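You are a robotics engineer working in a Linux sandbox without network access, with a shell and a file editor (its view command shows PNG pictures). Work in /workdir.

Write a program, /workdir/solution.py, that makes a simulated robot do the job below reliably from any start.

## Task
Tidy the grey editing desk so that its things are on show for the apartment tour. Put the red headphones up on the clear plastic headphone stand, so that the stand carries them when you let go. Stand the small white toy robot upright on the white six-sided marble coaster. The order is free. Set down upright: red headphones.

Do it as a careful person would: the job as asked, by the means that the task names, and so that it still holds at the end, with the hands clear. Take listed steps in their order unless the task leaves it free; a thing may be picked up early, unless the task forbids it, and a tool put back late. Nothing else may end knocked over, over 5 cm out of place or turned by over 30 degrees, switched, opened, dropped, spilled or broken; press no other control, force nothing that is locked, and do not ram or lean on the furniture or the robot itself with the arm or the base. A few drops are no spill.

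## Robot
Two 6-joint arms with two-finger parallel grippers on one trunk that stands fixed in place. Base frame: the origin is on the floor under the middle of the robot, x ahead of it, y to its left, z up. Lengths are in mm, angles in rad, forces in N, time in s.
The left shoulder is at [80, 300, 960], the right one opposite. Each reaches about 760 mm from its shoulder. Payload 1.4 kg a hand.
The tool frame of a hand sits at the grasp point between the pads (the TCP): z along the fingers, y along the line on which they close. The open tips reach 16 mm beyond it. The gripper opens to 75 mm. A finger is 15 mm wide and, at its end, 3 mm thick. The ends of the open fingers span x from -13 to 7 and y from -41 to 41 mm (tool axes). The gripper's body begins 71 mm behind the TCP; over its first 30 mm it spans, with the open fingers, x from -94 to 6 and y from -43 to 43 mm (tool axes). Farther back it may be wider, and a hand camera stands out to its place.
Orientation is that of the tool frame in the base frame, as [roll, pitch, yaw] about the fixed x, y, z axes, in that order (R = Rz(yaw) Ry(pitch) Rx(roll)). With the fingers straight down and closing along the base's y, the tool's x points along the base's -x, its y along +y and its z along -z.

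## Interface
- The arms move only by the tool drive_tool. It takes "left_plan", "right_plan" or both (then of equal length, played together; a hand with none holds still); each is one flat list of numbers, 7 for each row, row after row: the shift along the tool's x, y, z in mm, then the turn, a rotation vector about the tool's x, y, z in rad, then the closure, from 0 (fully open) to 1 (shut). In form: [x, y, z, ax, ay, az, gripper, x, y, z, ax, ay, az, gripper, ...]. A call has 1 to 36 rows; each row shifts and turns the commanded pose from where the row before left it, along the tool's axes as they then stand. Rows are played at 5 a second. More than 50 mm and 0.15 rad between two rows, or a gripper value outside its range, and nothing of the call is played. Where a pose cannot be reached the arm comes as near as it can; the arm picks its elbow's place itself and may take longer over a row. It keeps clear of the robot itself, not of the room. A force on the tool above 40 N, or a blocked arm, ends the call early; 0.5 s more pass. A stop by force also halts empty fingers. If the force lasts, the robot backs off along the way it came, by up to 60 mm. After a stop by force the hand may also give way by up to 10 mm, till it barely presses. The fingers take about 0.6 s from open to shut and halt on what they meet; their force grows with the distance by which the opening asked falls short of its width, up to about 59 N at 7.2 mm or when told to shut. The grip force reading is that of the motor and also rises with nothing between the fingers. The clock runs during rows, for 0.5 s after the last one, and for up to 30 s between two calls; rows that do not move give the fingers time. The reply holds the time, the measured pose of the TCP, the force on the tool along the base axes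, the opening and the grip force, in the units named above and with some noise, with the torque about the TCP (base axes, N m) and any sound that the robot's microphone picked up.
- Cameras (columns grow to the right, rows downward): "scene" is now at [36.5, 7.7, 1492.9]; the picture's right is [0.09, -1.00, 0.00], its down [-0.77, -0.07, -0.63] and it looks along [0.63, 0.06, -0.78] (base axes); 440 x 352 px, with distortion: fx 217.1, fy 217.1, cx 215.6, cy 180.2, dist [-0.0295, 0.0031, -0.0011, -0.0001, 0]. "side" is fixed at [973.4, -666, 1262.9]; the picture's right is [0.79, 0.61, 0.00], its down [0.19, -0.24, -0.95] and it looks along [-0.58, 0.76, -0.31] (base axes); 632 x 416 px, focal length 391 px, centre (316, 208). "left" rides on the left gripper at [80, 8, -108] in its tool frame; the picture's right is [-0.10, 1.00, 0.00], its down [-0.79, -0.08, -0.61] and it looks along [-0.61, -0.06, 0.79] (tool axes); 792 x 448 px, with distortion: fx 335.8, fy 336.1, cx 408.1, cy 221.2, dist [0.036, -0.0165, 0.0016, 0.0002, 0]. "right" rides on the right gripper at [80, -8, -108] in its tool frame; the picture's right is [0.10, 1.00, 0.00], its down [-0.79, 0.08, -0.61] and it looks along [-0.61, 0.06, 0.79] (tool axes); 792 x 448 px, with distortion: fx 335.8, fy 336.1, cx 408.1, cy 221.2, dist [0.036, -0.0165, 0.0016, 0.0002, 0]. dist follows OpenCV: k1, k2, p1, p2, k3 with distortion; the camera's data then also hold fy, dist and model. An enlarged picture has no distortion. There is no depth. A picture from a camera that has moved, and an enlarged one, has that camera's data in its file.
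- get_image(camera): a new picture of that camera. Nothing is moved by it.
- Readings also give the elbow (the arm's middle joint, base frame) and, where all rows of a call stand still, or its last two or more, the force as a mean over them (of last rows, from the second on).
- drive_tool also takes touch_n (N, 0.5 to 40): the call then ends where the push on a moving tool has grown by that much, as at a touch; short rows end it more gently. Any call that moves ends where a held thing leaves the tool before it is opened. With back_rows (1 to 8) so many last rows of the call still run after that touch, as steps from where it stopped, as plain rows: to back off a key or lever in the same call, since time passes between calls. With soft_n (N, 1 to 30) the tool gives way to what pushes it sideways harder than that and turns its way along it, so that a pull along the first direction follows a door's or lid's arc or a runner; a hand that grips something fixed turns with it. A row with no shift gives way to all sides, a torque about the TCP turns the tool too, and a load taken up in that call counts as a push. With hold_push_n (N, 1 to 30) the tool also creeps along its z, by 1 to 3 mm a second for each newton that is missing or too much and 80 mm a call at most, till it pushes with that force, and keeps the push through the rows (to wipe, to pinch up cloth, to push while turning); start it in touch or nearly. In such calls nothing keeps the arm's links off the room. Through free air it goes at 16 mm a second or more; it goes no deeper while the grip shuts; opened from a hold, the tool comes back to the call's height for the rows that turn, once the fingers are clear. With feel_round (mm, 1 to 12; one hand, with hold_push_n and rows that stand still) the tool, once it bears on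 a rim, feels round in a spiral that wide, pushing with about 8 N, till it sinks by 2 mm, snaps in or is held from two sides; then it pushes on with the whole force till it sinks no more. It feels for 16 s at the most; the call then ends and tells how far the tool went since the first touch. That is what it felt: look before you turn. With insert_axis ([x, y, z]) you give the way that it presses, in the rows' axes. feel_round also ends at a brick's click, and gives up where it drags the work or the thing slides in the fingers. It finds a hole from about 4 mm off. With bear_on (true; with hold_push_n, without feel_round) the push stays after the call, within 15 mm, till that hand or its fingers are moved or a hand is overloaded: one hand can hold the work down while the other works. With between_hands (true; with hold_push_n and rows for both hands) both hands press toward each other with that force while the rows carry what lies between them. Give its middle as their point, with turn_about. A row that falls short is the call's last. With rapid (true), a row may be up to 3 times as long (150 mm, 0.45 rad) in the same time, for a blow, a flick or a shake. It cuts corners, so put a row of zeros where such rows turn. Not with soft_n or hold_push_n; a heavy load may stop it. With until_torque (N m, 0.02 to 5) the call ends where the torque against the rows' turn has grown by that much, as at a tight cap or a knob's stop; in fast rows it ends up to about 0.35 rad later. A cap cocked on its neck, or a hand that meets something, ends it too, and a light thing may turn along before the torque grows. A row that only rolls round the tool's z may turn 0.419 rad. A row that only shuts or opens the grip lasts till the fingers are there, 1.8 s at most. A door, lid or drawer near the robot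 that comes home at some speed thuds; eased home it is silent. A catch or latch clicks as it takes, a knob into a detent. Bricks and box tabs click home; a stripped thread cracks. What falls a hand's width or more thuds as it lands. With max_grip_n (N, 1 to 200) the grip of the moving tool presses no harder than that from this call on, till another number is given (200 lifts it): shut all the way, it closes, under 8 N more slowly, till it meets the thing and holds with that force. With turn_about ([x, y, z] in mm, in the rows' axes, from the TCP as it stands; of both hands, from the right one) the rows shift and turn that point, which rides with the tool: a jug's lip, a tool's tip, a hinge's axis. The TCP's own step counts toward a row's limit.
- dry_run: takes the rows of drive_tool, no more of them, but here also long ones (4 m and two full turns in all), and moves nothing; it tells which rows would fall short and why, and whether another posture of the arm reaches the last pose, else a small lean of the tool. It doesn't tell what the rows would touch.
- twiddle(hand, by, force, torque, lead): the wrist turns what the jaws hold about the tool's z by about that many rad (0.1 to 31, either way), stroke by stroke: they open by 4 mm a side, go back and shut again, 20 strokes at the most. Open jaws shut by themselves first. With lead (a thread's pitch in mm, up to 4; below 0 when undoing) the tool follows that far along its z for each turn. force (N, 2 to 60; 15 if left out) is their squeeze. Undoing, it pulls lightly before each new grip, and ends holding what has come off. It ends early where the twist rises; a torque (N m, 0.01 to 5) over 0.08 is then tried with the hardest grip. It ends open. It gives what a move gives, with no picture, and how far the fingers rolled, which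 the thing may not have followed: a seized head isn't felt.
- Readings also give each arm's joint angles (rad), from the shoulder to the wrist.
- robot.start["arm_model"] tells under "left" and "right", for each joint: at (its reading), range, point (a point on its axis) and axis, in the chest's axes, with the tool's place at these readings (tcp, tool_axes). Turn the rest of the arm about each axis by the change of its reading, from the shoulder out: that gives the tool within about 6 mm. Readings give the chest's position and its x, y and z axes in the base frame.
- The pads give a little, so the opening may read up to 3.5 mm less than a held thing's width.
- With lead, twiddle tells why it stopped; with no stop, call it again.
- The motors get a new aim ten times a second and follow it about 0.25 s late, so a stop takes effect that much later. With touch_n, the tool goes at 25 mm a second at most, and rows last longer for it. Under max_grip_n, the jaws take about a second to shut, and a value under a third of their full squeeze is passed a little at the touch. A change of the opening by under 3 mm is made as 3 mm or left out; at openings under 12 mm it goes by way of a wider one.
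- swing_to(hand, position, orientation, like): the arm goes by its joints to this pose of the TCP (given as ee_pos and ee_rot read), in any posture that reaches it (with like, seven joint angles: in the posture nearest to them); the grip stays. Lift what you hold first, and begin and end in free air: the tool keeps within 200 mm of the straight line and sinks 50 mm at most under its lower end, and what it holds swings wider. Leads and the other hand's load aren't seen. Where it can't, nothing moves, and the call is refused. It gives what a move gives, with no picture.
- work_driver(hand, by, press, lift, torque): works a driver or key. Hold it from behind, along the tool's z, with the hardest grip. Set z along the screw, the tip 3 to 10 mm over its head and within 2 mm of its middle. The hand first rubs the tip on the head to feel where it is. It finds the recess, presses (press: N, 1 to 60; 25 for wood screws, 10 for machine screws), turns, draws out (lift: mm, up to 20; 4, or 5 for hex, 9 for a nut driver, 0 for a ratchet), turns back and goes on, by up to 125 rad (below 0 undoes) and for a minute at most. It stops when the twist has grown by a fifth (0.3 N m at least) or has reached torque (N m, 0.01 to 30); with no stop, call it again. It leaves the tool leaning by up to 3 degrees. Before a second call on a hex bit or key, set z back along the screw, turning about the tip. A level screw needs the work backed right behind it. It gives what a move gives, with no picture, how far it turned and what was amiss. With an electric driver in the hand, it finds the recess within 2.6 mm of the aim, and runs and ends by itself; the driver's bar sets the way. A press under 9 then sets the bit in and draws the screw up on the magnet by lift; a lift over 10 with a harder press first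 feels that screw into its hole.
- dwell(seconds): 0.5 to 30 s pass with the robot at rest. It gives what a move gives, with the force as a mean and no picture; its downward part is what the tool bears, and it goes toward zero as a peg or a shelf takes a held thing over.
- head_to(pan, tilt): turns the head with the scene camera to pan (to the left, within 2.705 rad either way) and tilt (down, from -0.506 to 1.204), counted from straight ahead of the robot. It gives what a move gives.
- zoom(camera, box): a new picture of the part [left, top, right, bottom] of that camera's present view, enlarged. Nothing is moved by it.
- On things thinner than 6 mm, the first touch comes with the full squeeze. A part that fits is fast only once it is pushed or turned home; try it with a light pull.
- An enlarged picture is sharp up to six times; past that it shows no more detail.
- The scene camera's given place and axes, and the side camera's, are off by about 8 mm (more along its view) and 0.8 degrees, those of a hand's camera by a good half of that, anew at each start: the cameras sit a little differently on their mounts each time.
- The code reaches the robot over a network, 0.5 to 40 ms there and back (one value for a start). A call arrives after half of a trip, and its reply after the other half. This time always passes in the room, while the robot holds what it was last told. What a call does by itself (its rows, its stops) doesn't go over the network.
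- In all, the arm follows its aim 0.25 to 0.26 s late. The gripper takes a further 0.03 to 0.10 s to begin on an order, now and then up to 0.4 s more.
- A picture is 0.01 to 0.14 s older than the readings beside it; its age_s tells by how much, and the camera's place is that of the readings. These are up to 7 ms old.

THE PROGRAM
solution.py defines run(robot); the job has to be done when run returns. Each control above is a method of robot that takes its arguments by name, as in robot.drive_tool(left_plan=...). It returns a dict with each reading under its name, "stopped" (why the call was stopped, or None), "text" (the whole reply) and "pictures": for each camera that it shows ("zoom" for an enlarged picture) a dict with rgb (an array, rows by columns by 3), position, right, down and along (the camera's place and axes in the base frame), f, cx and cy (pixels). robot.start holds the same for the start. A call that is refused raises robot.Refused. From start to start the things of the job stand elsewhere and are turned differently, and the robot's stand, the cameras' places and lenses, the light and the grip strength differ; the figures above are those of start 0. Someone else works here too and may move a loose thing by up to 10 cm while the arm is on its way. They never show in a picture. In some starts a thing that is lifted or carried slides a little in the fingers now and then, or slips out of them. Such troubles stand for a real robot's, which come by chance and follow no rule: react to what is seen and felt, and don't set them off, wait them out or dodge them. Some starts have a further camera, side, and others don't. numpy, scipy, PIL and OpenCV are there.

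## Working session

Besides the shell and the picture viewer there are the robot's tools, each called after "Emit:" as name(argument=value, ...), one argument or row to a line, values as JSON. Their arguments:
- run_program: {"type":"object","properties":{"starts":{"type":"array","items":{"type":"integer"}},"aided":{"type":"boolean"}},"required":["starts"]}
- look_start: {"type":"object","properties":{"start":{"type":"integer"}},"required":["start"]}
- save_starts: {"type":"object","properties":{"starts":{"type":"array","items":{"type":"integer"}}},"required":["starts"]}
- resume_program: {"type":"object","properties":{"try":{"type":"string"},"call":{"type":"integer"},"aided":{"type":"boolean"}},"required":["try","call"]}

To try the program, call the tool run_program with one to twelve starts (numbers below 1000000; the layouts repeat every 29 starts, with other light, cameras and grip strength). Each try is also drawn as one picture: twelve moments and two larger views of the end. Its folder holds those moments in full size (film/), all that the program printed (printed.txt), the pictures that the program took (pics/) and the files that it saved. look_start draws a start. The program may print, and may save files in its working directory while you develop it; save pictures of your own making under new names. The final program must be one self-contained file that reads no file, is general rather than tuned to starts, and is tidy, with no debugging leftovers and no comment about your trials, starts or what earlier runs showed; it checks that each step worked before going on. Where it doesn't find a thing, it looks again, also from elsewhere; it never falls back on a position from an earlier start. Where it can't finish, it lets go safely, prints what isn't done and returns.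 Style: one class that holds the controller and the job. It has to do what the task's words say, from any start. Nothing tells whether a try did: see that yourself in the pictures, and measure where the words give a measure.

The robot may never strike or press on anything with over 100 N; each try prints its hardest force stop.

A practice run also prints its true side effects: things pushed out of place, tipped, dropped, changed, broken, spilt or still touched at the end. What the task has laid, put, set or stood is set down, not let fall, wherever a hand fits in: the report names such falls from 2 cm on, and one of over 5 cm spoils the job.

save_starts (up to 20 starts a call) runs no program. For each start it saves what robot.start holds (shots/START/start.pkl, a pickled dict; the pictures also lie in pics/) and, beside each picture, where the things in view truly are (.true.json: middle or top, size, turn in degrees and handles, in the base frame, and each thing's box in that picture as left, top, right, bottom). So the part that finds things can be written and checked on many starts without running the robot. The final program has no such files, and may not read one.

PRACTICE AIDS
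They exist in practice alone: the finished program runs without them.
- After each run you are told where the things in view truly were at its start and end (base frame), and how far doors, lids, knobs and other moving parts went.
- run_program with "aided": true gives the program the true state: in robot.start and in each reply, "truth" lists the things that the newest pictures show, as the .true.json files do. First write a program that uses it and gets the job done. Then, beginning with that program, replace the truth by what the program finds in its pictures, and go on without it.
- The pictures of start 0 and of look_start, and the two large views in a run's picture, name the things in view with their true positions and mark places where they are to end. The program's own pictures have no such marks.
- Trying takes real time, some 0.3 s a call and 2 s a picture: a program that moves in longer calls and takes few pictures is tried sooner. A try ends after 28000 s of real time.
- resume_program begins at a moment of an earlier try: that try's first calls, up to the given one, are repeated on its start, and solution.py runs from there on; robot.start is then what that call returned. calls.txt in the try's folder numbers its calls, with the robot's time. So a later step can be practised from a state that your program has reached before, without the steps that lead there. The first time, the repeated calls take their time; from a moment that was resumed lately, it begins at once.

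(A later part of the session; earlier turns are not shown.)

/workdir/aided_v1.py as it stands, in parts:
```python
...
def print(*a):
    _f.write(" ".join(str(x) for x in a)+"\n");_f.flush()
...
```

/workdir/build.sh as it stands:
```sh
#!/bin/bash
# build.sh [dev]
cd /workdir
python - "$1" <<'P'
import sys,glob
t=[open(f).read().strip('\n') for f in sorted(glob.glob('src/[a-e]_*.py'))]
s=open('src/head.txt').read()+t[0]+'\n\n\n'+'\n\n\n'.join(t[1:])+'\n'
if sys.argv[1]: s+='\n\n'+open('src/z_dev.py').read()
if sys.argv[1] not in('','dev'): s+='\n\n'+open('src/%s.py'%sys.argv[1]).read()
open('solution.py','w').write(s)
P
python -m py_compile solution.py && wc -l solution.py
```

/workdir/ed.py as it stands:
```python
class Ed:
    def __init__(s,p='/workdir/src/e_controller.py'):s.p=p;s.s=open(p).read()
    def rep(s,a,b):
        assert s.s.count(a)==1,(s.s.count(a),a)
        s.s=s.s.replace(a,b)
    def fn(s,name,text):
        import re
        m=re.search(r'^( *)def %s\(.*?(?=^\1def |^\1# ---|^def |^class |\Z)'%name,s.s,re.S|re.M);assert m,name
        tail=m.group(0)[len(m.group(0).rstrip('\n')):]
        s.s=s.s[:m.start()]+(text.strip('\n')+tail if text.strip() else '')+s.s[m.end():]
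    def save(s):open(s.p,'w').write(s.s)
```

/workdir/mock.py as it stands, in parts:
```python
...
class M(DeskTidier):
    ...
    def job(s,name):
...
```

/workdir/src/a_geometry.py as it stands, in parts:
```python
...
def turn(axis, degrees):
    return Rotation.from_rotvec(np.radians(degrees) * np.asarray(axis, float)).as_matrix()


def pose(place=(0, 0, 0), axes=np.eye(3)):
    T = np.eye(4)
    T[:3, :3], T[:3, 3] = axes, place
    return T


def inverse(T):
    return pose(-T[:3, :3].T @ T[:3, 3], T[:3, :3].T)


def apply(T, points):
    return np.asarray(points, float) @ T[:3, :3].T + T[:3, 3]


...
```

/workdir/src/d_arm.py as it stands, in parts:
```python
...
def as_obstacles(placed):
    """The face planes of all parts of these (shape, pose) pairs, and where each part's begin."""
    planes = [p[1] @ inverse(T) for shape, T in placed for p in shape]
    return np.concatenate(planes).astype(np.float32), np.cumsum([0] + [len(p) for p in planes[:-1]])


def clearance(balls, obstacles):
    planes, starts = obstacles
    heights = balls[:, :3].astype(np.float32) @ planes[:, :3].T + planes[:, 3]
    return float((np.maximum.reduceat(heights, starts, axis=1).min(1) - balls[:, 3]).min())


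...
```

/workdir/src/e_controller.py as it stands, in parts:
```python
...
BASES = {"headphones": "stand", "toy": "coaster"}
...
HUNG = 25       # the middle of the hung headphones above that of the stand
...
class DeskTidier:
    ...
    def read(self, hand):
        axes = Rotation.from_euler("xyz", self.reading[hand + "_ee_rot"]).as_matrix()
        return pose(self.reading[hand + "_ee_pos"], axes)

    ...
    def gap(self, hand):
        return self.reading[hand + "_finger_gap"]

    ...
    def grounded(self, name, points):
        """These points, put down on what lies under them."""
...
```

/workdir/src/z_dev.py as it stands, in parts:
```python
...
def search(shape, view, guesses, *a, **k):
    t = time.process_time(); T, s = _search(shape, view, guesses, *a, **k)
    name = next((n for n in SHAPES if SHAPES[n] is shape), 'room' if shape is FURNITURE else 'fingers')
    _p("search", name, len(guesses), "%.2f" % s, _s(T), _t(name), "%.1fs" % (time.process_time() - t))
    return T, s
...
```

View /workdir/v/slip.png

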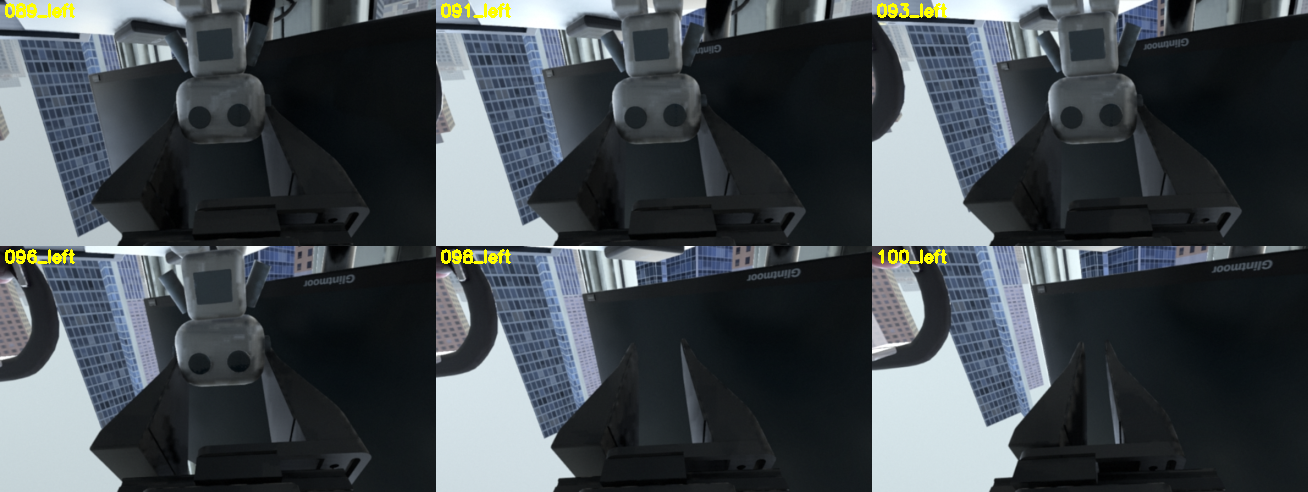

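```bash
cd /workdir && python - <<'P'
from ed import Ed
e=Ed()
e.rep('''            if self.held and self.gap(self.hand) < 12:
''','''            if self.held and (self.gap(self.hand) < 4 or "left the tool" in reply["text"]):
''')
e.save()
P
cat > mc2.py <<'P'
from mock import *
import collections
from multiprocessing import Pool
what=sys.argv[1];N_=int(sys.argv[2])
def one(seed):
    rng=np.random.default_rng(seed)
    while True:
        n=int(rng.integers(29));m=M(n)
        if what=='toy':m.things['headphones']=pose(m.things['stand'][:3,3]+HUNG*Z,turn(Z,80))
        a,b=m.things[what][:3,3],m.things[BASES[what]][:3,3]
        p=a+rng.uniform(0,1)**2*(b-a)+rng.normal(0,110 if what=='toy' else 60,3)
        k=rng.choice([1,2,3,4],p=[.4,.4,.1,.1]) if what=='toy' else rng.integers(2)
        axes,height,_=RESTS[what][k if what=='toy' else 0]
        T=pose(m.grounded(what,p[None])[0]+height*Z,turn(Z,rng.uniform(0,360))@axes)
        P=apply(T,np.concatenate([p[0] for p in SHAPES[what]]));r=apply(inverse(m.room),P);c=apply(inverse(m.room),T[:3,3])
        if c[1]<DESK_FRONT+20 or c[0]>DESK_END-20 or c[1]>720:continue
        if c[2]>850 and (c[1]<RISER_FRONT+15 or c[0]>RISER_END-15):continue
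        others=as_obstacles([(FURNITURE[1:]+FARTHER_FURNITURE,m.room)]+[(SHAPES[o],X_) for o,X_ in m.things.items() if o!=what])
        if clearance(np.c_[P+(0,0,5),np.zeros(len(P))],others)<0:continue
        break
    m.things[what]=T;t=time.time()
    try:m.job(what)
    except RuntimeError as e:m.out+=' !! %s'%e
    bad='!!' in m.out or 'NOGOAL' in m.out
    return c,apply(inverse(m.room),apply(T,40*Z)),k,bad,m.out,time.time()-t
with Pool(2) as pool:R_=pool.map(one,range(N_),1)
im=np.full((650,900,3),255,np.uint8);px=lambda p:(int(p[0]+100),int(800-p[1]))
for pts,*_ in FURNITURE+FARTHER_FURNITURE:cv2.polylines(im,[cv2.convexHull(np.array([px(p) for p in pts]))],True,(150,150,150))
for c,h,k,bad,out,t in R_:
    col=(0,0,255) if bad and 'no hand' in out else (255,0,255) if bad else (0,160,255) if 'STOP' in out else (0,160,0)
    cv2.arrowedLine(im,px(2*c-h),px(h),col,1 if k>2 else 2,cv2.LINE_AA,tipLength=.25)
cv2.imwrite('v/cover.png',im)
print('bad',np.mean([r[3] for r in R_]),'stop',np.mean(['STOP' in r[4] for r in R_]),'time',np.mean([r[5] for r in R_]),max(r[5] for r in R_))
for i,r in enumerate(R_):
    if r[3] and 'no hand' not in r[4]:print(i,r[0],r[4][-200:])
P
export OMP_NUM_THREADS=1 OPENBLAS_NUM_THREADS=1; time python mc2.py toy 120
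```

```text
bad 0.4583333333333333 stop 0.36666666666666664 time 2.7069802582263947 10.790287256240845
real	2m46.937s
user	5m19.944s
sys	0m0.383s
```

View /workdir/v/cover.png

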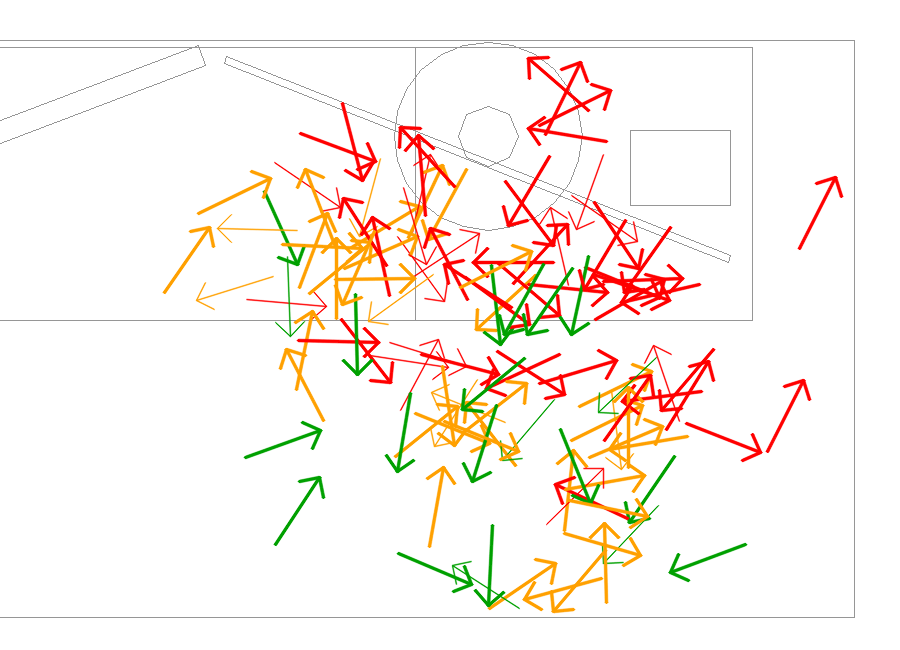

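```bash
cd /workdir && ./build.sh dev && cat > summ2.py <<'P'
import sys,glob,re,collections
for d in sorted(glob.glob('runs/%s_start*'%sys.argv[1])):
    t=open(d+'/printed.txt').read();c=collections.Counter(l[:90] for l in t.split('\n') if l.startswith(('Setback','Not done')))
    s=''
    try:
        D=open(d+'/dev.txt').read().split('\n')
        big=[(l.split()[0],l.split()[-1]) for l in D if re.match(r'^ *\d+ +-> [\d.]+$',l) and float(l.split()[-1])>9]
        s=str(big)+str([l.split('->')[1].split(' stop')[0] for l in D if re.search(r'-> (left|right) g',l)])
    except FileNotFoundError:pass
    print(d[5:],s,dict(c))
P
python summ2.py 011
```

```text
1330 solution.py
011_start1 [('26', '17.7')][' right g0', ' left g0'] {}
011_start19 [('25', '12.1')][' right g3', ' left g0', ' right g0'] {}
011_start22 [('24', '11.9')][' right g3', ' left g4'] {}
011_start24 [][' right g0', ' left g0', ' left g18'] {'Setback: the left arm was stopped: stopped in row 8 (left hand): the held thing left the t': 1, "Setback: the toy can't be made out in the hand.": 2, 'Setback: the toy slipped out of the fingers.': 2, 'Setback: the left arm was stopped: stopped in row 7 (left hand): the held thing left the t': 1, 'Setback: no hand can take the toy to the coaster.': 12, 'Not done: the toy on the coaster.': 1}
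011_start25 [][' right g3', ' left g2'] {}
011_start4 [][' right g0', ' left g0'] {}
```

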